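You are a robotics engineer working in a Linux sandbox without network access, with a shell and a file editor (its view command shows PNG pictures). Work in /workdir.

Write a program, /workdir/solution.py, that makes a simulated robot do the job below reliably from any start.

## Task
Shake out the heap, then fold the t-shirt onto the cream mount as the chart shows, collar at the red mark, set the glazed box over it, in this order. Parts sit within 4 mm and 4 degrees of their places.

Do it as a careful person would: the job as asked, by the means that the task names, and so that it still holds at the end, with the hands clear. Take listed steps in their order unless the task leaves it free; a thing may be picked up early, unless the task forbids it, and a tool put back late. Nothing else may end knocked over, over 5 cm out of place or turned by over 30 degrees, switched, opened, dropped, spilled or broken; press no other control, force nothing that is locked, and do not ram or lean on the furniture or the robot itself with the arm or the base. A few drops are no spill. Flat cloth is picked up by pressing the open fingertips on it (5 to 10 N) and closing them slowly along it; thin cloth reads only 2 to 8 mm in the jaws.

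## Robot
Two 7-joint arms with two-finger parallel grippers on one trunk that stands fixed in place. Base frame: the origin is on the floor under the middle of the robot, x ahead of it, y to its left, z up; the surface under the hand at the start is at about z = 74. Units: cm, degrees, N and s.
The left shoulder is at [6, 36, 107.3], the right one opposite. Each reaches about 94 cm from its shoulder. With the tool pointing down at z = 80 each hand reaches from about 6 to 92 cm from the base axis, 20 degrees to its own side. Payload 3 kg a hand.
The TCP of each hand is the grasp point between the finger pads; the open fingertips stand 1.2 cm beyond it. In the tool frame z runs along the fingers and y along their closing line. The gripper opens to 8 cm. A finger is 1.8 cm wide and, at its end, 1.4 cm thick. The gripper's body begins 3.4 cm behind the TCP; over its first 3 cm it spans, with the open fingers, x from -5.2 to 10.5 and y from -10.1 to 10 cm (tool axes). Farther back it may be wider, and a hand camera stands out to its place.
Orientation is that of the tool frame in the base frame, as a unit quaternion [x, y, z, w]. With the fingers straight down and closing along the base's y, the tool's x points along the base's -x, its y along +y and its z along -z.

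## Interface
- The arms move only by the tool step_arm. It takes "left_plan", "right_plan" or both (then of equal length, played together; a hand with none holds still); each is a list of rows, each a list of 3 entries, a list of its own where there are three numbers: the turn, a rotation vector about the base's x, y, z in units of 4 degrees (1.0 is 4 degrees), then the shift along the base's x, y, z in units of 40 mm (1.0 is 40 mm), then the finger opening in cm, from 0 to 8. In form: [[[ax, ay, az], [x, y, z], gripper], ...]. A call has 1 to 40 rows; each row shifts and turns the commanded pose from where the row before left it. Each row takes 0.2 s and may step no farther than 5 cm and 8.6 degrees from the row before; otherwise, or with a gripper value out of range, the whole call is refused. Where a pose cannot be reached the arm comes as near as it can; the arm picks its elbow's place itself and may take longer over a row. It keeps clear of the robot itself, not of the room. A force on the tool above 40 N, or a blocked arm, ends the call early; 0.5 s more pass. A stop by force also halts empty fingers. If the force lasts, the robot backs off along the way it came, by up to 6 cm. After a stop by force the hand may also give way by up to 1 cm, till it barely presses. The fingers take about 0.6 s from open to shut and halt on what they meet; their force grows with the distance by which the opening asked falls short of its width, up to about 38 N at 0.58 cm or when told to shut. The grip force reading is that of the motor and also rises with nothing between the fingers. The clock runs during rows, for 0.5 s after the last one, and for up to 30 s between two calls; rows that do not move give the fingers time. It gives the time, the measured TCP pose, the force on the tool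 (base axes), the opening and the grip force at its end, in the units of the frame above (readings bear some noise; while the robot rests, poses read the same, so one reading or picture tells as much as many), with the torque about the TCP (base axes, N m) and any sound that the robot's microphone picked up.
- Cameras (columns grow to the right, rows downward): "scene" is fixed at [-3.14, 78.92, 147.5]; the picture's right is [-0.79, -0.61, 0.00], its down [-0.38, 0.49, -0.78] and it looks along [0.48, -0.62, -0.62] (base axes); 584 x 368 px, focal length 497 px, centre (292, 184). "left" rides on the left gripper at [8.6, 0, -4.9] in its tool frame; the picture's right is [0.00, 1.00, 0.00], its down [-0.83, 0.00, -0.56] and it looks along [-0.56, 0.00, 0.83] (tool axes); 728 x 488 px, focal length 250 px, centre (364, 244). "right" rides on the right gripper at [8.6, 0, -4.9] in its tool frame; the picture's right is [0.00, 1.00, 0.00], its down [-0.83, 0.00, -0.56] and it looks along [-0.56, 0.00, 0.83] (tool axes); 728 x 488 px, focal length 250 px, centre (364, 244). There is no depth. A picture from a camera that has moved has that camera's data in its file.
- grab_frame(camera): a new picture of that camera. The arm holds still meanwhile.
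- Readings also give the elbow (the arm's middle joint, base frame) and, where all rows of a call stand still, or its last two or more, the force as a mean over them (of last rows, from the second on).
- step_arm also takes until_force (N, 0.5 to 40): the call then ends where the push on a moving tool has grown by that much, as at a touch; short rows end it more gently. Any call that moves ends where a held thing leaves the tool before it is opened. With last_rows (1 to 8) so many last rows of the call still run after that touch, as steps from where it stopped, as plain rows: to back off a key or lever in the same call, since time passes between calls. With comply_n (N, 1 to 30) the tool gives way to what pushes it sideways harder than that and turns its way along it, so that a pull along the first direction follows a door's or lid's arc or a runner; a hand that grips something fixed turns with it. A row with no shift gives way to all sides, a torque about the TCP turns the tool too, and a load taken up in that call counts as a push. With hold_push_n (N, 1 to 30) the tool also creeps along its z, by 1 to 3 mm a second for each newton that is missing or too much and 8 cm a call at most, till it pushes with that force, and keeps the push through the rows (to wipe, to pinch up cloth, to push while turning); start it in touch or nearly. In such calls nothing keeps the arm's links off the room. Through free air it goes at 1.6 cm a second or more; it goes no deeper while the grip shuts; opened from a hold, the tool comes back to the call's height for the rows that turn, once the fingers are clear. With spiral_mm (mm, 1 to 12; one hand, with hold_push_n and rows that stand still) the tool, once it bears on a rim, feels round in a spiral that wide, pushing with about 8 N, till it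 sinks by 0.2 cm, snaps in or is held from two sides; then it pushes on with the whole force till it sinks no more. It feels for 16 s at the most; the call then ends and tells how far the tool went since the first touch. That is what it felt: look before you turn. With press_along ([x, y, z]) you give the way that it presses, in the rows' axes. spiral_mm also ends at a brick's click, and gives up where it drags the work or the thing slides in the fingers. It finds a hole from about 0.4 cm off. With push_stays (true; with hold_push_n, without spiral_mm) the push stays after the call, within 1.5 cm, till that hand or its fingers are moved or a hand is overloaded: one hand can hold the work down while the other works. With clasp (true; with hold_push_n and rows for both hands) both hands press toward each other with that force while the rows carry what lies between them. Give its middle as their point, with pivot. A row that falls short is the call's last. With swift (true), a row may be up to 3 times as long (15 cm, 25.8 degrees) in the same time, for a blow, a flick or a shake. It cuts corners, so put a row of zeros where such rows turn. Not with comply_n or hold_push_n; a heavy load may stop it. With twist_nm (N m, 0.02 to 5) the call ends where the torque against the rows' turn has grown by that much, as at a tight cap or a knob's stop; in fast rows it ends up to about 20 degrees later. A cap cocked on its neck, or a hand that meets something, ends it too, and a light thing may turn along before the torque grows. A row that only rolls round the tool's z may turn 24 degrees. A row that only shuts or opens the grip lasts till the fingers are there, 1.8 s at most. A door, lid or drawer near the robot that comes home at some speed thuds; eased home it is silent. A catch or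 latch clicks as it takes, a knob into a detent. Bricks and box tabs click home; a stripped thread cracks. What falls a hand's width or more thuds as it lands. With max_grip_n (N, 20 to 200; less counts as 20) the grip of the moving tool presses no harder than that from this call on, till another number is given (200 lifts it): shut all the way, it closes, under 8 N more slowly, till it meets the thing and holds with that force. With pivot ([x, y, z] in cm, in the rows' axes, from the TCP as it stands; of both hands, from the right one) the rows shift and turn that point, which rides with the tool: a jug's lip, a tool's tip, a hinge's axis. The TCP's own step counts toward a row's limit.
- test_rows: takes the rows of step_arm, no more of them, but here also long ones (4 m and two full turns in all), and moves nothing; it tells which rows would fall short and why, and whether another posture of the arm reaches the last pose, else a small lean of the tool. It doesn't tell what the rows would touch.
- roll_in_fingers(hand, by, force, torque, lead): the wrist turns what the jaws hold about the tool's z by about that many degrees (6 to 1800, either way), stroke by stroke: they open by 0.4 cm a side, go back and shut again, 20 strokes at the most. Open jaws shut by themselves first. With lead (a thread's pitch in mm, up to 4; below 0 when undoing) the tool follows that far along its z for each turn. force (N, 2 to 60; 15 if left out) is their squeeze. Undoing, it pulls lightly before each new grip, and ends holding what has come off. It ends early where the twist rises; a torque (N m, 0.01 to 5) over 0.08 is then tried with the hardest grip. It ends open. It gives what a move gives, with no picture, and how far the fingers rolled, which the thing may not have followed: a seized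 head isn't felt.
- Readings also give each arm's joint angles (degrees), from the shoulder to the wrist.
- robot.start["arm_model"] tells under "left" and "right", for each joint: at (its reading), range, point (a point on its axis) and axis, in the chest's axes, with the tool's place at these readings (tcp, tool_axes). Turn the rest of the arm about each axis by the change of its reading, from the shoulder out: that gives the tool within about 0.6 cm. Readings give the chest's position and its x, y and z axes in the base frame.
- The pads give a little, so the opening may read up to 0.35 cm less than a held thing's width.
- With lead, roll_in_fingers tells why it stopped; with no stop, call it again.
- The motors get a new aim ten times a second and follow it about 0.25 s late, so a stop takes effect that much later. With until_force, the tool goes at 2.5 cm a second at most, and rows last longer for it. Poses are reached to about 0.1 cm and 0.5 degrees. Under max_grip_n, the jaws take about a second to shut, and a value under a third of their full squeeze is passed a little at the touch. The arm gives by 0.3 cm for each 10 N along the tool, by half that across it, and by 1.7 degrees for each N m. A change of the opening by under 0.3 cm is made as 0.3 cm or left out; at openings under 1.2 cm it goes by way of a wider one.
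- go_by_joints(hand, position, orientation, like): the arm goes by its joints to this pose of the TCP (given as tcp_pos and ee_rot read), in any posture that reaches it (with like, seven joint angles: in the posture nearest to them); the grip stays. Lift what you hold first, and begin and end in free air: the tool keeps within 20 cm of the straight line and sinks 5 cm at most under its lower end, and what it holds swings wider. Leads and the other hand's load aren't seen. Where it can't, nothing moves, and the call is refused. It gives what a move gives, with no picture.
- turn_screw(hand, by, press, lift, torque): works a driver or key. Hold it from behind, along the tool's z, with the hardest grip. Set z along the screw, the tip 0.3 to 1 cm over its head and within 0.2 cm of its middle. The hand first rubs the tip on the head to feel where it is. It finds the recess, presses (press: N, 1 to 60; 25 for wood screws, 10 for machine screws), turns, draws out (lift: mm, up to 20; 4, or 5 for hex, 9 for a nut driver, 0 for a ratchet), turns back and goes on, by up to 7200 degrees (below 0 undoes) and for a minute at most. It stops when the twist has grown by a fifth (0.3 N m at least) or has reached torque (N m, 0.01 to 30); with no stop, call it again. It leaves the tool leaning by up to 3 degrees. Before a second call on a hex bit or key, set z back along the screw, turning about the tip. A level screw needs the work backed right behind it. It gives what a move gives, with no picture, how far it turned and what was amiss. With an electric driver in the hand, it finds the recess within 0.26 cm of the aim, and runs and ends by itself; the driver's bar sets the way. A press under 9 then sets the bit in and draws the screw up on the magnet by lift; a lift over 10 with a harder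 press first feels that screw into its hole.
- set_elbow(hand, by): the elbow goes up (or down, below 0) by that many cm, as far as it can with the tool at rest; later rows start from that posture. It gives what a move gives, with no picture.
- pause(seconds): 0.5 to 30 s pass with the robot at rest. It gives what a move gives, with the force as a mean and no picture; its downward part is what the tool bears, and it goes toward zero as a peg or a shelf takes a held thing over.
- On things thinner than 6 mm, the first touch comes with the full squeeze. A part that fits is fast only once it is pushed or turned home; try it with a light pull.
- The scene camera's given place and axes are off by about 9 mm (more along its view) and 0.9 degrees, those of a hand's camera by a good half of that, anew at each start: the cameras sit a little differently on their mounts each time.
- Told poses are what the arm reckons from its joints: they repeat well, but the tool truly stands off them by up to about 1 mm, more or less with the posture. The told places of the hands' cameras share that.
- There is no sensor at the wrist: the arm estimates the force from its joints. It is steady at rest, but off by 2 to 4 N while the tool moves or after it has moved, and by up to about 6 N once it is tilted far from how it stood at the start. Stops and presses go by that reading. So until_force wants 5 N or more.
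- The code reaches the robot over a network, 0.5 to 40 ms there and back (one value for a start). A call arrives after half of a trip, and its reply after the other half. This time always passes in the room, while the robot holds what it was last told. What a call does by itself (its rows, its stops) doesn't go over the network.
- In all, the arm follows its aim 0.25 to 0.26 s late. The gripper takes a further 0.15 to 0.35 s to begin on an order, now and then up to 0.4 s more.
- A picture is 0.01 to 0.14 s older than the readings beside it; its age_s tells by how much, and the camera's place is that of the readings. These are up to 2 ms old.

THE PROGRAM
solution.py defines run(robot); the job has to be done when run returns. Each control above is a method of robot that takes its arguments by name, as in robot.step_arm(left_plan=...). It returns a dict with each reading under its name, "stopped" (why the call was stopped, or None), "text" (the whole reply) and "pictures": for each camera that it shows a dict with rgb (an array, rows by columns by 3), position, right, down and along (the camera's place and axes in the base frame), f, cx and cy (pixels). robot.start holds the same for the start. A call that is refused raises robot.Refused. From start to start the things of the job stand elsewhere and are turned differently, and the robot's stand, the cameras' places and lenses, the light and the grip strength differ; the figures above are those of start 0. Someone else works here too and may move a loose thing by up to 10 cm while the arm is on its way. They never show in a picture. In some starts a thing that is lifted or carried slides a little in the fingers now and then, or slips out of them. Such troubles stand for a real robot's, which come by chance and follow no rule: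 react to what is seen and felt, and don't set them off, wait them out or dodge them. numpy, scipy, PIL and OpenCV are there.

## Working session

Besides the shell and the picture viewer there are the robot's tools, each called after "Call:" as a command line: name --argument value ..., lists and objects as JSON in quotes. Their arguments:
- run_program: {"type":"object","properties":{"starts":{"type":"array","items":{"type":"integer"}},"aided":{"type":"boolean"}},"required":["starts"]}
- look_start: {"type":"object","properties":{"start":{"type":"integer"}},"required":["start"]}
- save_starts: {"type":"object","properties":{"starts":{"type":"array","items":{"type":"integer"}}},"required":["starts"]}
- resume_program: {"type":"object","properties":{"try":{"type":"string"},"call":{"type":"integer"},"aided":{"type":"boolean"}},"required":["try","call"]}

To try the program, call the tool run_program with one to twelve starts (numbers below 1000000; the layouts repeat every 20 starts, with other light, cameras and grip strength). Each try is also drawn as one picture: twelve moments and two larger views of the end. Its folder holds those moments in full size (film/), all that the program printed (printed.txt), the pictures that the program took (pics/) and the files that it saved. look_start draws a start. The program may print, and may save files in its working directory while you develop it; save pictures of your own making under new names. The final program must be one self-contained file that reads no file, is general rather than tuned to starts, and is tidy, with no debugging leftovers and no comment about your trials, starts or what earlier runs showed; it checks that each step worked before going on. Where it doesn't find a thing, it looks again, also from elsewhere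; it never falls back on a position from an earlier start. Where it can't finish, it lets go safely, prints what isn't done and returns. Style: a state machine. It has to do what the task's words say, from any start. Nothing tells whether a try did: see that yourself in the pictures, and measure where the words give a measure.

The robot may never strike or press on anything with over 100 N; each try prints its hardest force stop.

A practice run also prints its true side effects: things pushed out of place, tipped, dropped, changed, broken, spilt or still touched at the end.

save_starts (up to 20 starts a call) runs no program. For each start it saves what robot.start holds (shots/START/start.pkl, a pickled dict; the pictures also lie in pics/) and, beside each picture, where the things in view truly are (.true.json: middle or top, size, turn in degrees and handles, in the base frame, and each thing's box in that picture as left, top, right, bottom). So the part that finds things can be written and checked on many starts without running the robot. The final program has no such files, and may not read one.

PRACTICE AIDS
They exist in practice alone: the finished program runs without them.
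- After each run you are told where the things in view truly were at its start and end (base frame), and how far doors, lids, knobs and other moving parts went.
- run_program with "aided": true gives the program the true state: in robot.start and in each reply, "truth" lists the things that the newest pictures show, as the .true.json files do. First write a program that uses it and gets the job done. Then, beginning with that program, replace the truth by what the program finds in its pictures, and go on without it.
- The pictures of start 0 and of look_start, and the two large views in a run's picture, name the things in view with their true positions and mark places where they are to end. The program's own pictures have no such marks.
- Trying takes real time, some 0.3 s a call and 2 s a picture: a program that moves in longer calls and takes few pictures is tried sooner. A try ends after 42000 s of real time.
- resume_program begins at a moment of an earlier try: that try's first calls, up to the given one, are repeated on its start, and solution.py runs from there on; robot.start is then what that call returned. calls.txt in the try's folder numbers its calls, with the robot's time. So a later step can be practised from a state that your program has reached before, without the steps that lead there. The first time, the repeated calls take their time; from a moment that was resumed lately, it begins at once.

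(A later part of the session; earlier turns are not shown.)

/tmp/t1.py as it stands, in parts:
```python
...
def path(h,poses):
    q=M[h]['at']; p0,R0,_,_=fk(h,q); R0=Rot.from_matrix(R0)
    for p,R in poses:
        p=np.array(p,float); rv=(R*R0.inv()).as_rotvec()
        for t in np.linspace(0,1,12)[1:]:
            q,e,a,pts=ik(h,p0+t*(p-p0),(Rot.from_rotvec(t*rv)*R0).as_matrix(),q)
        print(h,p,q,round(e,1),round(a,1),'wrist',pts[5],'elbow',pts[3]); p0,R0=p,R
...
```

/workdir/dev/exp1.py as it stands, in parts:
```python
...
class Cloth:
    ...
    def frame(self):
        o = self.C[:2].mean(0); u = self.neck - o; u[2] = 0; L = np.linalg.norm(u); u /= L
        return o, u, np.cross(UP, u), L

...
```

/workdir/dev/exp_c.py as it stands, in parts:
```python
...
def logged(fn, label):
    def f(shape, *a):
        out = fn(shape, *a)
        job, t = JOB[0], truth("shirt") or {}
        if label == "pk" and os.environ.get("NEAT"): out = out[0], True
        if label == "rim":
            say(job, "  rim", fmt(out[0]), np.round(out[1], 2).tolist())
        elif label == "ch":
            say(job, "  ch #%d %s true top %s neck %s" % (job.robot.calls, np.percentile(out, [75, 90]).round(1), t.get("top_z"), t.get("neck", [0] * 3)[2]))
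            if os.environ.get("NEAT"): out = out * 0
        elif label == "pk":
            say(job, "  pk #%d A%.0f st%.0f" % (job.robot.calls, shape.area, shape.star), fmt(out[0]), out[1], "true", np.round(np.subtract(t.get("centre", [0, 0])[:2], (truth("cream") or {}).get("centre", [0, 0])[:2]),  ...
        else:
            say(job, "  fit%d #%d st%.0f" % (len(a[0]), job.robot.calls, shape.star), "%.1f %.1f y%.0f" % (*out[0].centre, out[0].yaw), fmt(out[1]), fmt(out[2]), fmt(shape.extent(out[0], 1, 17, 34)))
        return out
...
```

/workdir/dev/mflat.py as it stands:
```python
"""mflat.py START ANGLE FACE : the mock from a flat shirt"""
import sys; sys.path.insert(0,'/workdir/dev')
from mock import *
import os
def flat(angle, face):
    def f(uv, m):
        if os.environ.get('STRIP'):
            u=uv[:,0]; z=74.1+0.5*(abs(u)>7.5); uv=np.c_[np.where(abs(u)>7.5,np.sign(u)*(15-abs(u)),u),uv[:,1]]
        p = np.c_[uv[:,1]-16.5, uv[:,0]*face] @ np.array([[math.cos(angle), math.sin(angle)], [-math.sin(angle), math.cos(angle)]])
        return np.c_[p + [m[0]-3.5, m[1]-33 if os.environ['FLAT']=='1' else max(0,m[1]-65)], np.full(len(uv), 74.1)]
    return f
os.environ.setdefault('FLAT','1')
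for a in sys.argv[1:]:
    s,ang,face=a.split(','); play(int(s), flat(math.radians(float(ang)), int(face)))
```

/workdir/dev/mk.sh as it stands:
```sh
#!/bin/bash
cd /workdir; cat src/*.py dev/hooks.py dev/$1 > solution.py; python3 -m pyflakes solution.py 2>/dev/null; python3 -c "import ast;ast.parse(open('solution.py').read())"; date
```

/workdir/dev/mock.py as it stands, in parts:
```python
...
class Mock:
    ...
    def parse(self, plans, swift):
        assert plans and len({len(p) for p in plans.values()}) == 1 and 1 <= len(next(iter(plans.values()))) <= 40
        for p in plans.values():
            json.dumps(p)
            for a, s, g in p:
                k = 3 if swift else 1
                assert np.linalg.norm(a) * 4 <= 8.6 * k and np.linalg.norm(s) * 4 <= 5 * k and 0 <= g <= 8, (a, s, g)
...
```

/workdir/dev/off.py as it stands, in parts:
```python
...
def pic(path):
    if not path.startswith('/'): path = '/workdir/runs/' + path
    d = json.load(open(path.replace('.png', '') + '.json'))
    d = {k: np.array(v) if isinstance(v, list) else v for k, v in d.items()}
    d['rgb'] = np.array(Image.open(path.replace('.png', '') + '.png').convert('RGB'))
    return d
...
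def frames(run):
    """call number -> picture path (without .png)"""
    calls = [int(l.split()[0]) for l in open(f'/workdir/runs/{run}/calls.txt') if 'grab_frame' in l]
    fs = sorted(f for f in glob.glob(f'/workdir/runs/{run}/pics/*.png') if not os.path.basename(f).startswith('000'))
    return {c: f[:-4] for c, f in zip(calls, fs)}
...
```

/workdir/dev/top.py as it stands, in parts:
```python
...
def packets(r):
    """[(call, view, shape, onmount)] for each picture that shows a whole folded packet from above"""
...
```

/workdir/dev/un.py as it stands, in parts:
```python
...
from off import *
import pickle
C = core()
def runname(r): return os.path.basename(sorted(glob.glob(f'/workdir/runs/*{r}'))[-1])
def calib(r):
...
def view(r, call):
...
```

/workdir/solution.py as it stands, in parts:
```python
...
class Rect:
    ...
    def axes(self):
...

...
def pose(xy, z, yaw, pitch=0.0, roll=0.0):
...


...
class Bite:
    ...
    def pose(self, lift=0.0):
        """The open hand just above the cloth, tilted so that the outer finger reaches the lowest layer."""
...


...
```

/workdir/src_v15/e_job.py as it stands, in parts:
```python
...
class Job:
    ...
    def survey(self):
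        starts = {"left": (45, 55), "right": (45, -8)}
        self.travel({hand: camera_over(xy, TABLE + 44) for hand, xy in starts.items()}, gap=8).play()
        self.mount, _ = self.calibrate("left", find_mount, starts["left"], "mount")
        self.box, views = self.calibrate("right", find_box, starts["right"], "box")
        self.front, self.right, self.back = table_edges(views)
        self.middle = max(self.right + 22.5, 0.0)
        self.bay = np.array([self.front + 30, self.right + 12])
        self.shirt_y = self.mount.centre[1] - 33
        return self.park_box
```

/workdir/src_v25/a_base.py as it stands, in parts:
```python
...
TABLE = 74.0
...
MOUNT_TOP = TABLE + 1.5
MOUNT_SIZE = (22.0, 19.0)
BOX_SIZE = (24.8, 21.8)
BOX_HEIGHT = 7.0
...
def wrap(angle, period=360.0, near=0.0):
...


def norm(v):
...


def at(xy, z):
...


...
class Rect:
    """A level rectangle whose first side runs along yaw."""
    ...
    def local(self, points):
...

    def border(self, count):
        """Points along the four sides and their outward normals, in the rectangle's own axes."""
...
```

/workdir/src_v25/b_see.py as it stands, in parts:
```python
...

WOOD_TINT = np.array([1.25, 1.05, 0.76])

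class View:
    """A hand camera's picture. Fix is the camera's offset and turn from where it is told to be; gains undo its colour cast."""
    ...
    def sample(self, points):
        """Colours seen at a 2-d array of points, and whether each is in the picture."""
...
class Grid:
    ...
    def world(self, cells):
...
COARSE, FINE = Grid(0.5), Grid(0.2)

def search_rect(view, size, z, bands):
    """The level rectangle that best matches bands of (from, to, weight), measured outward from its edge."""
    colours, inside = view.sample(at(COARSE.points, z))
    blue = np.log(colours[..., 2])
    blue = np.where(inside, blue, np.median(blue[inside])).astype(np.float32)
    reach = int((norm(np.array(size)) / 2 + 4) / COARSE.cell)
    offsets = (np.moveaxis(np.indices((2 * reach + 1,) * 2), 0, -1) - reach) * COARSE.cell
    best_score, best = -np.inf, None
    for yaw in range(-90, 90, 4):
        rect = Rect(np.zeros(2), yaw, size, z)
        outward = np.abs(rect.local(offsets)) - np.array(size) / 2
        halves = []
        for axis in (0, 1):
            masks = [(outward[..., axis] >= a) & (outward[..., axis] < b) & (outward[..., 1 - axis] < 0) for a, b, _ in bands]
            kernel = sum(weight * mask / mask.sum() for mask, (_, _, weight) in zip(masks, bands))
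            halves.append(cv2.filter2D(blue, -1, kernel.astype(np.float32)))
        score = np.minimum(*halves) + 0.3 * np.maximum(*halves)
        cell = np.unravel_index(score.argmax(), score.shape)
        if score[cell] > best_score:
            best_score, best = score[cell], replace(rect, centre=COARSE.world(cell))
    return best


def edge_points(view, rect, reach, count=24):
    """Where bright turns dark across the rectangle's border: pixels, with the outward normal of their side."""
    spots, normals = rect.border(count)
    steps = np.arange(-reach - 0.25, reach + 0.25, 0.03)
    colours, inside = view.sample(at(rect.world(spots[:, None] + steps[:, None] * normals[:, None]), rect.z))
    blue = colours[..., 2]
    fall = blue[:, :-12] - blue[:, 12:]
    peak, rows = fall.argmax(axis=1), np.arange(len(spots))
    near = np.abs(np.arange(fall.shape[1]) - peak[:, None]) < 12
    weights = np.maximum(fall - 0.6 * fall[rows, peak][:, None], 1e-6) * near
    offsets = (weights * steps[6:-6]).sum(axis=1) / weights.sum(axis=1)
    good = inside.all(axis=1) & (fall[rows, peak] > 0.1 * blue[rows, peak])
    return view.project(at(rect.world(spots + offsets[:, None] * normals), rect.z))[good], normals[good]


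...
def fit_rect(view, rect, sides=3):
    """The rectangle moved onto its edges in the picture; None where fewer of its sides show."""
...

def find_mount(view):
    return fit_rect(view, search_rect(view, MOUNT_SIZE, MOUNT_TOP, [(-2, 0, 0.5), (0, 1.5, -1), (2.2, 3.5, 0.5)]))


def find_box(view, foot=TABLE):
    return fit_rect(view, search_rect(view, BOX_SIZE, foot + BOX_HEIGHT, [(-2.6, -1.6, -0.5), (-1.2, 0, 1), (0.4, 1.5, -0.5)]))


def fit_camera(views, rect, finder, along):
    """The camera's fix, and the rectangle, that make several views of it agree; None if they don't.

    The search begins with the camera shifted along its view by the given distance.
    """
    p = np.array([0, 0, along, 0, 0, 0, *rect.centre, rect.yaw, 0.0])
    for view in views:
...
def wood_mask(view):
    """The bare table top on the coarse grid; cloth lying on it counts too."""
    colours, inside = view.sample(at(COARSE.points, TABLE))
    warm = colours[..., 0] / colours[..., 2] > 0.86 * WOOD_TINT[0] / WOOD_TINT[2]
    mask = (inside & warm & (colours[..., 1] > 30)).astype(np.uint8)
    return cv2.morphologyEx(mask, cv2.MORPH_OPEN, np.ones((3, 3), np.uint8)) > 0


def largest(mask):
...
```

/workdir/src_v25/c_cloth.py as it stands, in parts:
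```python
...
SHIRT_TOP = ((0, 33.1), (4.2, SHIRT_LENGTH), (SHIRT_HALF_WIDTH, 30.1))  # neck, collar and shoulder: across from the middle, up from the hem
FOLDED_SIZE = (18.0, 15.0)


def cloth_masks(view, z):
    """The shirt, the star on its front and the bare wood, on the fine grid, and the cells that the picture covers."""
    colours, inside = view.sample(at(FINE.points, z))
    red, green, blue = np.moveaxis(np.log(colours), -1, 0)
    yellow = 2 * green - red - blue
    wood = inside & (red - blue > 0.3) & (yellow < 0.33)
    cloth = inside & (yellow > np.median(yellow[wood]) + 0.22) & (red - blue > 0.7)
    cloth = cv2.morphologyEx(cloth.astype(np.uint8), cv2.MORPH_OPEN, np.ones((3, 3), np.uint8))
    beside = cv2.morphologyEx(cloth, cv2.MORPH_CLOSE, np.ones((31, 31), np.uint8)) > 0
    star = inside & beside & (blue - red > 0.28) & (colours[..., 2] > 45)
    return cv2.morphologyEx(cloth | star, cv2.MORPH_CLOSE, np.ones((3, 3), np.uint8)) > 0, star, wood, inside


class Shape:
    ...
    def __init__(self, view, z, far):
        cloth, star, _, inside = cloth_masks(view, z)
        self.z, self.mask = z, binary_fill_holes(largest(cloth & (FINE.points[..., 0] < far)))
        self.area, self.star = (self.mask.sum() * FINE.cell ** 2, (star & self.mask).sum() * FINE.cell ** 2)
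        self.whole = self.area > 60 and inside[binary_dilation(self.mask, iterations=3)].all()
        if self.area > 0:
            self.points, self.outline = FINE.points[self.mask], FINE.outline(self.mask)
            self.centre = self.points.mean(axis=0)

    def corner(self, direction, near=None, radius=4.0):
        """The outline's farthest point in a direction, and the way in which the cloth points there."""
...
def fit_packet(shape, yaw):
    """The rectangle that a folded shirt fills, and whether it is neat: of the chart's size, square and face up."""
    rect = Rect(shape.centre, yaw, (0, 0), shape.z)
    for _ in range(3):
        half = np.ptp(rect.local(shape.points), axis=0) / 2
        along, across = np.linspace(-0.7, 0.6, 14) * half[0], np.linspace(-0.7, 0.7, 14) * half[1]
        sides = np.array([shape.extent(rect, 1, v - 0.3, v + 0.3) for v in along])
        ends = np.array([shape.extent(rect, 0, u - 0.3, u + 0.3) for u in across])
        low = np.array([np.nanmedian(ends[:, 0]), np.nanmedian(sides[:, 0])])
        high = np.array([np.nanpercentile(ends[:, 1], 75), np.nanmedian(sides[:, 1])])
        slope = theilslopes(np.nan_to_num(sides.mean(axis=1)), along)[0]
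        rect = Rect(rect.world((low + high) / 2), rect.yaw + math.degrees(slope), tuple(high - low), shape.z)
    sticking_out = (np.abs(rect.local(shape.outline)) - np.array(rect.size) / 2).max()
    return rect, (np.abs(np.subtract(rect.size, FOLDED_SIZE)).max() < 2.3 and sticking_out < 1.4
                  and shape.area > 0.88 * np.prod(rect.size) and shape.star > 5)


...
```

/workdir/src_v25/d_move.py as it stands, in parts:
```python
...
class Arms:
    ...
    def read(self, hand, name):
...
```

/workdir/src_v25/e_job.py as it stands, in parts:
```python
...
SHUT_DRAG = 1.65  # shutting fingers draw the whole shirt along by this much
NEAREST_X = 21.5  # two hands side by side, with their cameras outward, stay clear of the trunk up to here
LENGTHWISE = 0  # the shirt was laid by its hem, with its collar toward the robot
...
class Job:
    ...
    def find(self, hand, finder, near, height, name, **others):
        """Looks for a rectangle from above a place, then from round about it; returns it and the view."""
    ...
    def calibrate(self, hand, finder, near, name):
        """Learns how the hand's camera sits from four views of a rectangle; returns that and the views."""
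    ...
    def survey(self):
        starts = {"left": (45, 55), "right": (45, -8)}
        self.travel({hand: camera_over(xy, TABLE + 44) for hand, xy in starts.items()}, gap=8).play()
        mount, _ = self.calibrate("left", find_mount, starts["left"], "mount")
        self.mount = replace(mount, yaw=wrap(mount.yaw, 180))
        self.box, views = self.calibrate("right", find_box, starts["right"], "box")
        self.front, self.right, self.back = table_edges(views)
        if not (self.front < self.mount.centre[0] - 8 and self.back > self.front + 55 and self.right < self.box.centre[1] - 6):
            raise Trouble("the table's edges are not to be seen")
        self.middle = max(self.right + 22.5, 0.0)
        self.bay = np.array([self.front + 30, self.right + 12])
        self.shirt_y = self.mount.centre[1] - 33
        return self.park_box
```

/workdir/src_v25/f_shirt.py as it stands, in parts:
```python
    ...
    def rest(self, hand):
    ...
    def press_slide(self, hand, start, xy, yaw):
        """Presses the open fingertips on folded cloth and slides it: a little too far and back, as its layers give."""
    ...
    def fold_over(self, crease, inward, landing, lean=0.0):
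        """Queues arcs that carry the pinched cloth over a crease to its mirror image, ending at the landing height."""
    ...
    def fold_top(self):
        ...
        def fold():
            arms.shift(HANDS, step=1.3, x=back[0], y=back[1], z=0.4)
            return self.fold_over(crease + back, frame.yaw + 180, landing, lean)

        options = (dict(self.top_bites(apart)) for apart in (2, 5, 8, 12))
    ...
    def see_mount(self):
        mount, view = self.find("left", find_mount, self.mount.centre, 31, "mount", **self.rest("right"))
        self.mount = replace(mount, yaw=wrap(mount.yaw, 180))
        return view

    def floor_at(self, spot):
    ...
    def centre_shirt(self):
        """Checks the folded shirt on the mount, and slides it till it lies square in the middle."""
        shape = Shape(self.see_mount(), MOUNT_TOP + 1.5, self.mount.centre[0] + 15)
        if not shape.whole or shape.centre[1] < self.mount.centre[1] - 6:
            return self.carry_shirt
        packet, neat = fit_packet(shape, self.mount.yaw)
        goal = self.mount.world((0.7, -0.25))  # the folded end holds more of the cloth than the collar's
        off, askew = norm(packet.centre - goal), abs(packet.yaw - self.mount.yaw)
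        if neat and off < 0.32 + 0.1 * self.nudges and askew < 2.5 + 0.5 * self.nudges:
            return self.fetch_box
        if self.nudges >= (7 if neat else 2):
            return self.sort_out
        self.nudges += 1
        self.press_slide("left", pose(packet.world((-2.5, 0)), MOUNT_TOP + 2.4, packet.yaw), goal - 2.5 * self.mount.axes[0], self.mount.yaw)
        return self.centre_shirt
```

View /workdir/pics/t.png

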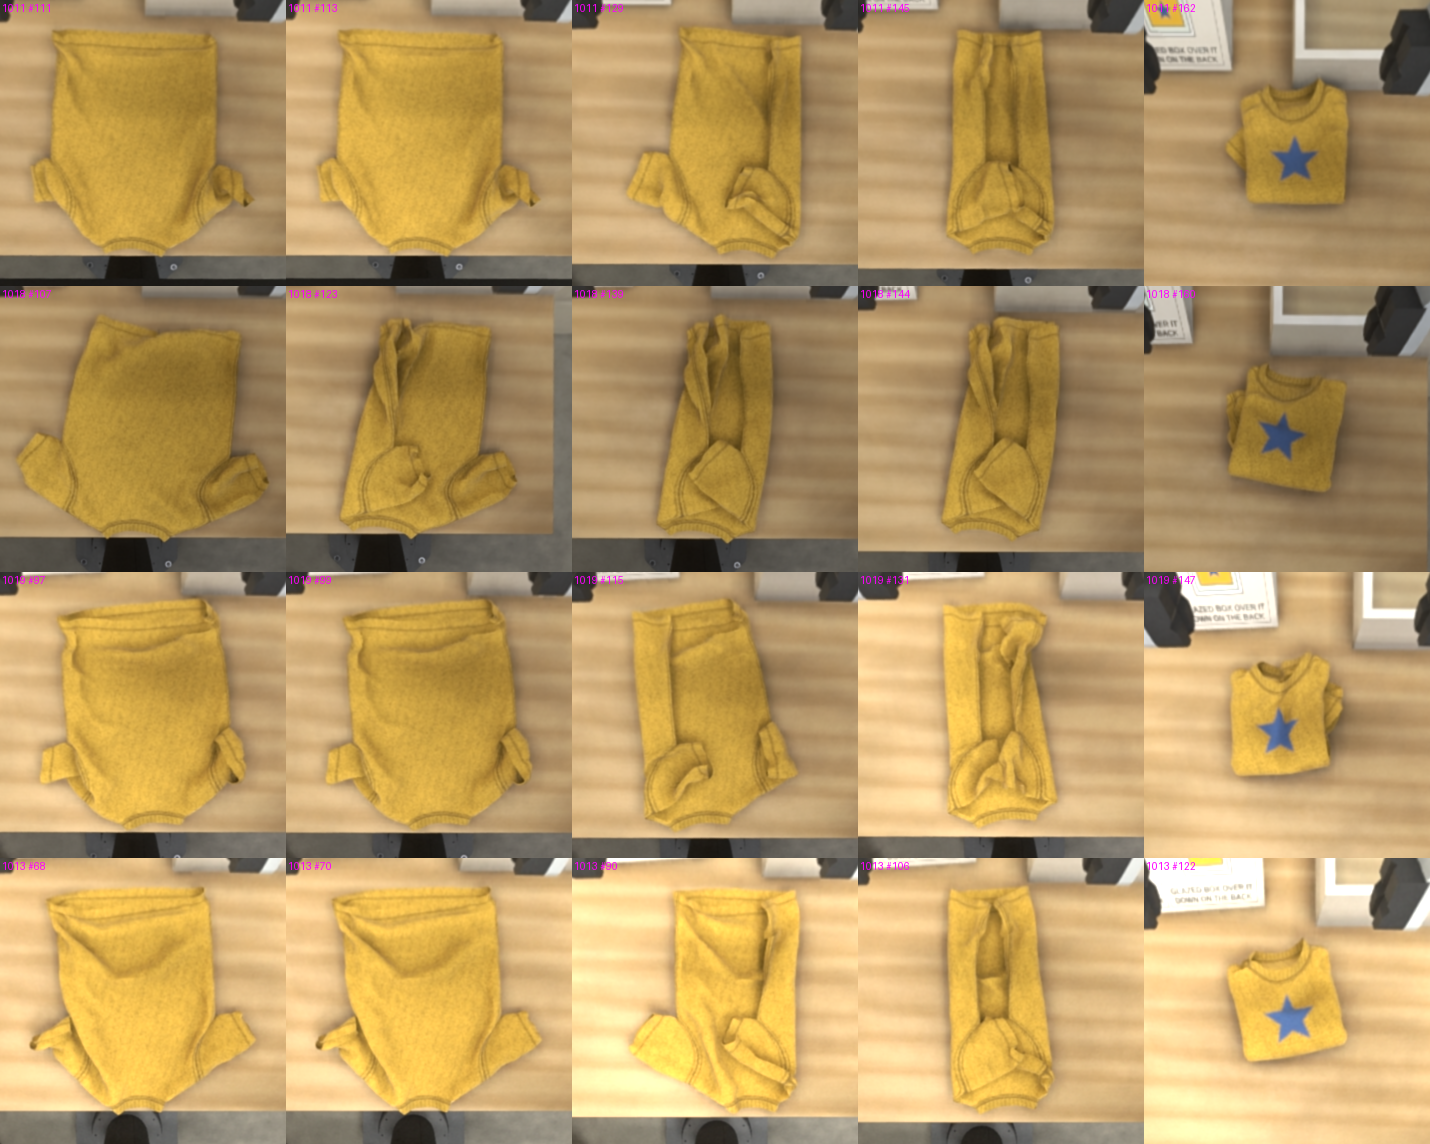

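```bash
cd /workdir; python3 - <<'EOF'
def sub(path, old, new):
    s = open(path).read()
    assert s.count(old) == 1, (path, old, s.count(old))
    open(path, "w").write(s.replace(old, new))
B, Cc, F = "src/b_see.py", "src/c_cloth.py", "src/f_shirt.py"
sub(B, '''def search_rect(view, size, z, bands):
    """The level rectangle that best matches bands of (from, to, weight), measured outward from its edge."""
    colours, inside = view.sample(at(COARSE.points, z))
    blue = np.log(colours[..., 2])
    blue = np.where(inside, blue, np.median(blue[inside])).astype(np.float32)
''', '''def search_rect(view, size, z, channel, bands):
    """The level rectangle at which one colour best matches bands of (from, to, weight), measured outward from its edge."""
    colours, inside = view.sample(at(COARSE.points, z))
    shade = np.log(colours[..., channel])
    shade = np.where(inside, shade, np.median(shade[inside])).astype(np.float32)
''')
sub(B, 'cv2.filter2D(blue, -1', 'cv2.filter2D(shade, -1')
sub(B, '''def find_mount(view):
    return fit_rect(view, search_rect(view, MOUNT_SIZE, MOUNT_TOP, [(-2, 0, 0.5), (0, 1.5, -1), (2.2, 3.5, 0.5)]))


def find_box(view, foot=TABLE):
    return fit_rect(view, search_rect(view, BOX_SIZE, foot + BOX_HEIGHT, [(-2.6, -1.6, -0.5), (-1.2, 0, 1), (0.4, 1.5, -0.5)]))
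''', '''def find_mount(view):
    """The mount has a dark frame round it, and is paler than the table where the shirt leaves it bare."""
    rect = fit_rect(view, search_rect(view, MOUNT_SIZE, MOUNT_TOP, GREEN, [(-2, 0, 0.5), (0, 1.5, -1), (2.2, 3.5, 0.5)]))
    if not rect:
        return None
    spots, normals = rect.border(24)
    colours, inside = view.sample(at(rect.world([spots - 0.5 * normals, spots + 3 * normals]), rect.z))
    pale = inside.all(axis=0) & (colours[0, :, BLUE] > 1.25 * colours[1, :, BLUE])
    return replace(rect, yaw=wrap(rect.yaw, 180)) if pale.mean() > 0.3 else None


def find_box(view, foot=TABLE):
    return fit_rect(view, search_rect(view, BOX_SIZE, foot + BOX_HEIGHT, BLUE, [(-2.6, -1.6, -0.5), (-1.2, 0, 1), (0.4, 1.5, -0.5)]))
''')
sub(B, 'WOOD_TINT = np.array', 'RED, GREEN, BLUE = range(3)\nWOOD_TINT = np.array')
sub(B, '''    blue = colours[..., 2]
    fall''', '''    blue = colours[..., BLUE]
    fall''')
sub(B, '''    warm = colours[..., 0] / colours[..., 2] > 0.86 * WOOD_TINT[0] / WOOD_TINT[2]
    mask = (inside & warm & (colours[..., 1] > 30)).astype(np.uint8)''', '''    warm = colours[..., RED] / colours[..., BLUE] > 0.86 * WOOD_TINT[RED] / WOOD_TINT[BLUE]
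    mask = (inside & warm & (colours[..., GREEN] > 30)).astype(np.uint8)''')
sub(Cc, '(colours[..., 2] > 45)', '(colours[..., BLUE] > 45)')
sub(Cc, 'FOLDED_SIZE = (18.0, 15.0)\n', 'FOLDED_SIZE = (18.0, 15.0)\nSTAR_PLACE = (-2.2, 0.0)  # from the middle of the folded shirt, toward the collar and across\n')
sub(Cc, '''            self.centre = self.points.mean(axis=0)
''', '''            self.centre = self.points.mean(axis=0)
            self.star_centre = FINE.points[largest(star & self.mask)].mean(axis=0) if self.star else self.centre
''')
sub(Cc, '''    """The rectangle that a folded shirt fills, and whether it is neat: of the chart's size, square and face up."""''',
 '''    """The rectangle that a folded shirt fills, and whether it is neat: of the chart's size, square and with its star in place."""''')
sub(Cc, '''    sticking_out = (np.abs(rect.local(shape.outline)) - np.array(rect.size) / 2).max()
    return rect, (np.abs(np.subtract(rect.size, FOLDED_SIZE)).max() < 2.3 and sticking_out < 1.4
                  and shape.area > 0.88 * np.prod(rect.size) and shape.star > 5)
''', '''    outline = rect.local(shape.outline)
    sized = np.abs(np.subtract([rect.size, np.ptp(outline, axis=0)], FOLDED_SIZE)).max() < 2.3
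    square = (np.abs(outline) - np.array(rect.size) / 2).max() < 1.3 and shape.area > 0.9 * np.prod(rect.size)
    return rect, sized and square and shape.star > 5 and norm(rect.local(shape.star_centre) - STAR_PLACE) < 2
''')
sub(F, '''        mount, view = self.find("left", find_mount, self.mount.centre, 31, "mount", **self.rest("right"))
        self.mount = replace(mount, yaw=wrap(mount.yaw, 180))
        return view
''', '''        def near_by(view):
            mount = find_mount(view)
            return mount if mount and norm(mount.centre - self.mount.centre) < 14 and abs(mount.yaw) < 45 else None

        self.mount, view = self.find("left", near_by, self.mount.centre, 31, "mount", **self.rest("right"))
        return view
''')
sub("src/e_job.py", '''        mount, _ = self.calibrate("left", find_mount, starts["left"], "mount")
        self.mount = replace(mount, yaw=wrap(mount.yaw, 180))
''', '''        self.mount, _ = self.calibrate("left", find_mount, starts["left"], "mount")
''')
sub(F, '''        goal = self.mount.world((0.7, -0.25))  # the folded end holds more of the cloth than the collar's
        off, askew = norm(packet.centre - goal), abs(packet.yaw - self.mount.yaw)
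        if neat and off < 0.32 + 0.1 * self.nudges and askew < 2.5 + 0.5 * self.nudges:
            return self.fetch_box
        if self.nudges >= (7 if neat else 2):
            return self.sort_out
''', '''        # the folded end holds more of the cloth than the collar's, and the upper half more than the lower
        goal = self.mount.world([0.6, -0.25 * packet.local(shape.star_centre)[1]] - packet.local(shape.centre))
        off, askew = norm(packet.centre - goal), abs(packet.yaw - self.mount.yaw)
        if neat and off < 0.25 + 0.08 * self.nudges and askew < 2.5 + 0.4 * self.nudges:
            return self.fetch_box
        if self.nudges >= (8 if neat else 2) or askew > 20:
            return self.sort_out
''')
sub(F, '''            return self.fold_over(crease + back, frame.yaw + 180, landing, lean)
''', '''            return self.fold_over(crease + back, frame.yaw + 180 - CARRY_SHEAR, landing, lean)
''')
sub("src/e_job.py", 'NEAREST_X =', 'CARRY_SHEAR = 1.3  # drawing the folded shirt to the mount turns its upper half to the left by this angle\nNEAREST_X =')
EOF
cat > /tmp/d.py <<'EOF'
import sys; sys.path.insert(0,'/workdir/dev')
from un import *
from multiprocessing import Pool
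def one(r):
    F=frames(runname(r)); m=calib(r)['left'][2][0]; out=[]; n=0
    for c in sorted(F):
        if not F[c].endswith('left'): continue
        v=view(r,c) if c>10 else C.View(pic(F[c]),np.zeros(6))
        if v.position[2]<100: continue
        near=np.linalg.norm(v.position[:2]-m)<18
        f=C.find_mount(v)
        pale=''
        if f:
            spots,normals=f.border(24); col,ins=v.sample(C.at(f.world([spots-0.5*normals,spots+3*normals]),f.z)); pale=(ins.all(0)&(col[0,:,2]>1.25*col[1,:,2])).mean()
            e=np.linalg.norm(f.centre-m); out.append('%d:%s%.1f/%.2f'%(c,'!!' if e>(2.5 if c<10 else .4) else '',e,pale))
        elif near: out.append('%d:NONE'%c)
    return r+' '+' '.join(out)
if __name__=='__main__':
    for l in Pool(4).imap(one,'1006 1007 1008 1009 1010 1011 1012 1013 1014 1017 1018 1019'.split()): print(l)
EOF
nproc; time python3 /tmp/d.py
```

```text
2
1006 3:0.6/1.00 5:0.7/1.00 7:0.7/1.00 9:0.7/1.00 32:0.1/1.00 165:0.0/1.00 175:0.0/0.81 180:0.0/0.95 190:0.0/0.93 204:NONE 206:NONE 208:NONE 210:NONE
1007 3:0.3/1.00 5:0.6/0.98 7:0.5/0.98 9:0.6/1.00 39:0.1/1.00 142:0.0/1.00 152:0.0/0.88 162:0.0/0.86 176:NONE 178:NONE 180:NONE 182:NONE
1008 3:0.2/0.99 5:0.7/0.98 7:0.8/0.98 9:0.8/0.98 40:0.1/1.00 231:0.1/1.00 242:0.1/0.91 252:0.1/0.94 266:NONE 268:NONE 270:NONE 272:NONE
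1009 3:0.5/1.00 5:0.5/1.00 7:0.5/1.00 9:0.5/1.00 39:0.1/1.00 213:0.0/1.00 223:0.0/0.79 233:0.0/0.81 247:NONE 249:NONE 251:NONE 253:NONE
1010 3:1.5/1.00 5:1.1/1.00 7:1.3/0.58 9:1.3/1.00 39:0.1/1.00 158:0.0/1.00 168:0.0/0.91 173:0.0/0.94 183:0.0/0.94 197:NONE 199:NONE 201:NONE 203:NONE
1011 3:0.2/1.00 5:0.3/1.00 7:0.2/1.00 9:0.3/1.00 39:0.1/1.00 278:0.0/1.00 288:0.1/0.82 293:0.0/0.86 303:0.0/0.85 317:NONE 319:NONE 321:NONE 323:NONE
1012 3:0.5/1.00 5:0.5/1.00 7:0.5/1.00 9:0.5/1.00 31:0.2/1.00 169:0.1/1.00 179:0.0/0.79 184:0.0/0.85 194:0.1/0.83 208:NONE 210:NONE 212:NONE 214:NONE
1013 3:0.1/1.00 5:0.1/1.00 7:0.1/1.00 9:0.1/1.00 32:0.1/1.00 133:0.0/1.00 147:0.0/1.00 157:0.1/0.80 162:0.0/0.67 167:0.0/0.69 172:0.0/0.71 177:0.0/0.80 182:0.0/0.80 187:0.0/0.84 192:0.0/0.86 202:0.0/0.86 216:NONE 218:NONE 220:NONE 222:NONE
1014 3:0.4/1.00 5:0.4/1.00 7:0.4/1.00 9:0.3/1.00 40:0.2/1.00 194:0.1/1.00 205:0.1/0.80 210:0.0/0.95 220:0.0/0.95 234:NONE 236:NONE 238:NONE 240:NONE
1017 3:1.1/1.00 5:0.8/0.96 7:NONE 9:1.0/1.00 39:0.0/1.00 178:0.0/1.00 188:0.1/0.62 193:0.0/0.65 198:0.0/0.64 208:0.0/0.65 222:NONE 224:!!7.9/0.49 226:NONE 228:NONE
1018 3:0.2/1.00 5:0.2/1.00 7:0.3/1.00 9:0.2/1.00 39:0.1/1.00 171:0.0/1.00 182:0.0/0.72 190:NONE 197:NONE 199:0.1/0.76 354:0.1/0.60 366:0.0/1.00 368:0.1/1.00 376:0.1/1.00 384:0.0/1.00 392:0.0/1.00 400:0.1/1.00 533:0.1/0.61 545:0.1/1.00 547:0.1/1.00 731:0.1/0.62 743:0.0/1.00
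1019 3:0.6/1.00 5:0.4/1.00 7:0.4/1.00 9:0.4/1.00 39:0.1/1.00 158:0.0/1.00 168:0.0/0.79 173:0.0/0.76 183:0.0/0.75 197:NONE 199:NONE 201:NONE 203:NONE
real	0m24.397s
user	0m47.166s
sys	0m0.351s
```

```bash
cd /workdir; python3 - <<'EOF'
def sub(path, old, new):
    s = open(path).read()
    assert s.count(old) == 1, (path, old, s.count(old))
    open(path, "w").write(s.replace(old, new))
B, Cc, F = "src/b_see.py", "src/c_cloth.py", "src/f_shirt.py"
sub(B, '''def find_mount(view):
    """The mount has a dark frame round it, and is paler than the table where the shirt leaves it bare."""
    rect = fit_rect(view, search_rect(view, MOUNT_SIZE, MOUNT_TOP, GREEN, [(-2, 0, 0.5), (0, 1.5, -1), (2.2, 3.5, 0.5)]))
    if not rect:
        return None
''', '''def find_mount(view, last=None):
    """The mount, at or near its last place: it has a dark frame, and is paler than the table where the shirt leaves it bare."""
    rect = (last and fit_rect(view, last, sides=4)
            or fit_rect(view, search_rect(view, MOUNT_SIZE, MOUNT_TOP, GREEN, [(-2, 0, 0.5), (0, 1.5, -1), (2.2, 3.5, 0.5)])))
    if not rect or last and norm(rect.centre - last.centre) > 14:
        return None
''')
sub(F, '''        def near_by(view):
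            mount = find_mount(view)
            return mount if mount and norm(mount.centre - self.mount.centre) < 14 and abs(mount.yaw) < 45 else None

        self.mount, view = self.find("left", near_by, self.mount.centre, 31, "mount", **self.rest("right"))
''', '''        self.mount, view = self.find("left", lambda view: find_mount(view, self.mount), self.mount.centre, 31, "mount", **self.rest("right"))
''')
EOF
cat > /tmp/e.py <<'EOF'
import sys; sys.path.insert(0,'/workdir/dev')
from top import *
from multiprocessing import Pool
def one(r):
    old=calib(r); os.remove(f'/workdir/runs/{runname(r)}/cal.pkl'); new=calib(r)
    out=[r, 'dfix %.2f'%np.abs(old['left'][0]-new['left'][0]).max(), str(new['left'][2][0].round(2)), '%.1f'%new['left'][2][1]]
    m=C.Rect(*new['left'][2],C.MOUNT_SIZE,C.MOUNT_TOP)
    for c,v,s,on in packets(r):
        rect,neat=C.fit_packet(s,0); t='%d%s:%d'%(c,'M'*on,neat)
        if on:
            f=C.find_mount(v,m); t+='(%s)'%(f and '%.1f'%np.linalg.norm(f.centre-m.centre))
            for d in ((1.5,0),(0,-1.5),(0.8,0.8),(7,-7)):
                g=C.find_mount(v,C.replace(m,centre=m.centre+d))
                if f and (not g or np.linalg.norm(g.centre-f.centre)>0.15): t+='!!%s'%(d,)
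        out.append(t)
    goal=m.world([0.6,-0.25*rect.local(s.star_centre)[1]]-rect.local(s.centre))
    return ' '.join(out)+' off '+str((rect.centre-goal).round(1))
if __name__=='__main__':
    for l in Pool(2).imap(one,'1006 1007 1008 1009 1010 1011 1012 1013 1014 1017 1018 1019'.split()): print(l)
EOF
time python3 /tmp/e.py
```

```text
multiprocessing.pool.RemoteTraceback: 
"""
Traceback (most recent call last):
  File "/tmp/e.py", line 9, in one
    rect,neat=C.fit_packet(s,0); t='%d%s:%d'%(c,'M'*on,neat)
                                                ~~~^~~
TypeError: can't multiply sequence by non-int of type 'numpy.bool'
"""

The above exception was the direct cause of the following exception:

Traceback (most recent call last):
  File "/tmp/e.py", line 19, in <module>
    for l in Pool(2).imap(one,'1006 1007 1008 1009 1010 1011 1012 1013 1014 1017 1018 1019'.split()): print(l)
             ~~~~~~~~~~~~^^^^^^^^^^^^^^^^^^^^^^^^^^^^^^^^^^^^^^^^^^^^^^^^^^^^^^^^^^^^^^^^^^^^^^^^^^^
TypeError: can't multiply sequence by non-int of type 'numpy.bool'

real	0m3.305s
user	0m5.702s
sys	0m0.351s
```

```bash
cd /workdir; sed -i "s/'M'\*on/'M'*int(on)/" /tmp/e.py; time python3 /tmp/e.py
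```

```text
1006 dfix 0.00 [43.92 58.44] -0.2 154:1 157:1 163:1 175M:1(0.0) 180M:1(0.0) 190M:1(0.0) off [0.1 0.1]
1007 dfix 0.00 [43.99 58.47] -0.0 131:1 134:1 140:1 152M:1(0.0) 162M:1(0.0) off [-0.1  0.6]
1008 dfix 0.00 [53.81 68.54] 0.1 220:1 223:1 229:1 242M:1(0.1) 252M:1(0.1) off [-0.2 -0.1]
1009 dfix 0.00 [49.03 63.5 ] 0.1 202:1 205:1 211:1 223M:1(0.0) 233M:1(0.0) off [-0. -0.]
1010 dfix 0.00 [43.98 58.48] -0.1 147:1 150:1 156:1 168M:1(0.0) 173M:1(0.0) 183M:1(0.0) off [0. 0.]
1011 dfix 0.00 [43.97 63.56] 0.0 162:0 165:0 171:0 173:0 267:1 270:1 276:1 288M:1(0.1) 293M:1(0.0) 303M:1(0.0) off [-0.  -0.1]
1012 dfix 0.00 [48.95 58.52] -0.2 158:1 161:1 167:1 179M:1(0.0) 184M:1(0.0) 194M:1(0.1) off [0.1 0.4]
1013 dfix 0.00 [53.92 58.61] 0.1 122:1 125:1 131:1 145:1 157M:0(0.1) 162M:0(0.0) 167M:0(0.0) 172M:0(0.0) 177M:0(0.0) 182M:0(0.0) 187M:0(0.0) 192M:0(0.0) 202M:0(0.0) off [-0.3  0.9]
1014 dfix 0.00 [48.78 63.38] -0.4 183:1 186:1 192:1 205M:1(0.1) 210M:1(0.0) 220M:1(0.0) off [-0.2 -0.1]
1017 dfix 0.00 [44.04 58.55] -0.0 167:1 170:1 176:1 188M:0(0.1) 193M:0(0.0) 198M:1(0.0) 208M:1(0.0) off [-0.1  0.2]
1018 dfix 0.00 [48.97 63.48] -0.0 160:0 163:0 169:0 182M:0(0.0) 190:0 197:0 199:0 343:1 346:1 352:1 366:0 368:0 376:0 384:0 392:1 400:1 522:1 525:1 531:1 720:1 723:1 729:1 off [  5.8 -63. ]
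1019 dfix 0.00 [48.97 58.46] -0.2 147:1 150:1 156:1 168M:0(0.0) 173M:0(0.0) 183M:0(0.0) off [0.2 0.2]
real	0m25.894s
user	0m48.035s
sys	0m1.687s
```

```bash
cd /workdir; bash dev/mk.sh exp_c.py; cd dev; NEAT=1 STRIP=1 FLAT=2 timeout 200 python3 mflat.py 3,180,1 2>&1 | cut -c1-200 | head -24; cd ..; rm -rf src_v26; cp -r src src_v26; cat src/*.py > solution.py; python3 -c "import ast;ast.parse(open('solution.py').read())"; grep -c "truth\|environ\|Spy" solution.py; awk 'length>140' solution.py
```

```text
t=36.2 w=2   fit2 #31 st0 56.8 -0.0 y180 1.5 [0.2, 0.5, 0.2] [-7.2, 7.2]
slide_strip t=45.8 w=2   fit2 #36 st0 56.7 -0.0 y180 1.6 [0.2, 0.5, 0.3] [-7.2, 7.2]
slide_strip t=55.4 w=2   fit2 #41 st0 56.8 -0.0 y180 1.5 [0.2, 0.5, 0.2] [-7.2, 7.2]
slide_strip t=65.0 w=2   fit2 #46 st0 56.7 -0.1 y180 1.6 [0.2, 0.5, 0.3] [-7.2, 7.2]
g 0.7 0.7 g 0.7 0.7 fold_top t=90.5 w=3   pk #63 A238 st13 (45.1 -1.0 y0.0 s13.4x18.7) True true [1.5, -58.8] 76.0
t=96.3 w=3   pk #66 A238 st13 (45.1 -1.0 y0.0 s13.4x18.7) True true [1.5, -58.8] 76.0
t=98.5 w=4   ch #70 [0.6 1.2] true top 76.0 neck 74.1
t=99.6 w=4   pk #72 A238 st13 (45.0 -1.1 y0.0 s13.6x18.8) True true [1.5, -58.8] 76.0
      MOCK 77 left hits table/wall [44.6  7.8 75.3]
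g 1.0 g 1.0 carry_shirt t=122.8 w=5   pk #86 A280 st4 (45.6 57.0 y56.9 s16.6x20.1) True true [0.8, -0.5] 77.7
t=123.9 w=5   fit0 #88 st3 52.6 56.2 y181 18.8 [0.9, 1.6, 0.7] [nan, nan]
sh sp sh sp sp sp sh sp sh sp sh sh sh sp sh sp sh sh sp sp lay_by_hem t=562.2 w=27   fit0 #289 st0 56.5 0.0 y180 1.6 [0.2, 0.5, 0.0] [-14.6, 14.6]
t=563.1 w=27   fit0 #291 st0 56.7 0.1 y180 1.3 [0.2, 0.3, 0.0] [-14.6, 14.8]
t=586.0 w=28   fit1 #304 st0 57.2 -7.2 y176 1.6 [0.3, 1.4, 0.3] [-18.3, 7.5]
g 0.5 0.5 t=608.9 w=29   fit2 #319 st0 57.9 -2.4 y180 1.8 [0.4, 0.6, 0.3] [-7.4, 8.2]
g 0.75 0.75 g 0.75 0.75 fold_top t=634.8 w=31   pk #336 A224 st13 (45.1 -3.0 y-6.9 s13.4x16.0) True true [1.3, -61.4] 76.3
t=640.6 w=31   pk #339 A224 st13 (45.1 -3.1 y-6.7 s13.4x16.0) True true [1.3, -61.4] 76.3
t=642.8 w=31   ch #343 [0.4 1.4] true top 76.3 neck 74.9
t=643.9 w=31   pk #345 A225 st13 (45.1 -3.0 y-6.7 s13.5x16.0) True true [1.3, -61.4] 76.3
      MOCK 325 left hits table/wall [45.4  3.1 75.3]
g 1.0 g 1.0 carry_shirt t=667.1 w=33   pk #359 A236 st3 (45.3 55.2 y-62.6 s15.8x16.5) True true [0.9, -1.5] 77.6
t=668.2 w=33   fit0 #361 st2 52.1 55.5 y189 19.6 [0.8, 2.3, 1.6] [nan, nan]
sh sp sh sp sh sh sp lay_by_hem t=837.2 w=41   fit0 #437 st0 56.0 2.5 y188 17.5 [3.8, 3.0, 0.7] [-15.2, -2.0]
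sp sp sp sh sp sp sh sh sp Not done: the shirt is not folded onto the mount, and the box is not set over it.
0
        self.mount, view = self.find("left", lambda view: find_mount(view, self.mount), self.mount.centre, 31, "mount", **self.rest("right"))
        self.press_slide("left", pose(packet.world((-2.5, 0)), MOUNT_TOP + 2.4, packet.yaw), goal - 2.5 * self.mount.axes[0], self.mount.yaw)
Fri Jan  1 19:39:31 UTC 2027
```

```bash
cd /workdir; python3 - <<'EOF'
def sub(path, old, new):
    s = open(path).read()
    assert s.count(old) == 1, (path, old, s.count(old))
    open(path, "w").write(s.replace(old, new))
F = "src/f_shirt.py"
sub(F, '''        self.mount, view = self.find("left", lambda view: find_mount(view, self.mount), self.mount.centre, 31, "mount", **self.rest("right"))
''', '''        last = self.mount
        self.mount, view = self.find("left", lambda view: find_mount(view, last), last.centre, 31, "mount", **self.rest("right"))
''')
sub(F, '''        self.press_slide("left", pose(packet.world((-2.5, 0)), MOUNT_TOP + 2.4, packet.yaw), goal - 2.5 * self.mount.axes[0], self.mount.yaw)
''', '''        start = pose(packet.world((-2.5, 0)), MOUNT_TOP + 2.4, packet.yaw)
        self.press_slide("left", start, goal - 2.5 * self.mount.axes[0], self.mount.yaw)
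''')
EOF
bash dev/mk.sh exp_c.py; cd dev; sed -i 's/if label == "pk" and os.environ.get("NEAT"): out = out\[0\], True/if label == "pk" and os.environ.get("NEAT"): out = replace(out[0], yaw=float(np.clip(out[0].yaw, -2, 2))), True/' exp_c.py; cd ..; bash dev/mk.sh exp_c.py; cd dev; NEAT=1 STRIP=1 FLAT=2 timeout 200 python3 mflat.py 3,180,1 2>&1 | cut -c1-160 | sed -n 9,22p; cd ..; rm -rf src_v26; cp -r src src_v26; cat src/*.py > solution.py; python3 -c "import ast;ast.parse(open('solution.py').read())"; grep -c "truth\|environ\|Spy" solution.py
```

```text
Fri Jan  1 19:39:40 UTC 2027
      MOCK 77 left hits table/wall [44.6  7.8 75.3]
g 1.0 g 1.0 carry_shirt t=122.8 w=5   pk #86 A280 st4 (45.6 57.0 y2.0 s16.6x20.1) True true [0.8, -0.5] 77.7
t=132.4 w=5   pk #91 A280 st5 (45.6 57.0 y2.0 s16.9x19.7) True true [0.8, -0.5] 77.7
t=142.0 w=6   pk #96 A280 st4 (45.6 57.1 y2.0 s16.7x20.1) True true [0.8, -0.5] 77.7
t=151.6 w=6   pk #101 A279 st4 (45.6 57.0 y2.0 s16.5x20.1) True true [0.8, -0.5] 77.7
t=161.2 w=6   pk #106 A280 st4 (45.6 57.1 y2.0 s16.6x20.1) True true [0.8, -0.5] 77.7
t=170.8 w=6   pk #111 A280 st5 (45.6 57.0 y2.0 s16.9x19.7) True true [0.8, -0.5] 77.7
t=180.4 w=6   pk #116 A280 st4 (45.6 57.1 y2.0 s16.6x20.2) True true [0.8, -0.5] 77.7
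t=190.0 w=6   pk #121 A280 st4 (45.6 57.0 y2.0 s16.7x19.9) True true [0.8, -0.5] 77.7
t=199.6 w=6   pk #126 A280 st4 (45.5 57.1 y2.0 s16.6x20.1) True true [0.8, -0.5] 77.7
t=200.7 w=6   fit0 #128 st3 52.6 56.2 y181 18.8 [0.9, 1.6, 0.7] [nan, nan]
sh sp sp lay_by_hem t=294.4 w=11   fit0 #169 st0 56.5 -0.1 y180 1.6 [0.2, 0.5, 0.3] [-14.5, 14.7]
t=295.3 w=11   fit0 #171 st0 56.7 -0.0 y180 1.4 [0.1, 0.3, 0.3] [-14.8, 14.8]
t=318.2 w=12   fit1 #184 st0 57.1 -7.1 y177 1.5 [0.3, 1.1, 0.2] [-18.5, 7.2]
0
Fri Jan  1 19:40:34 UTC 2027
```

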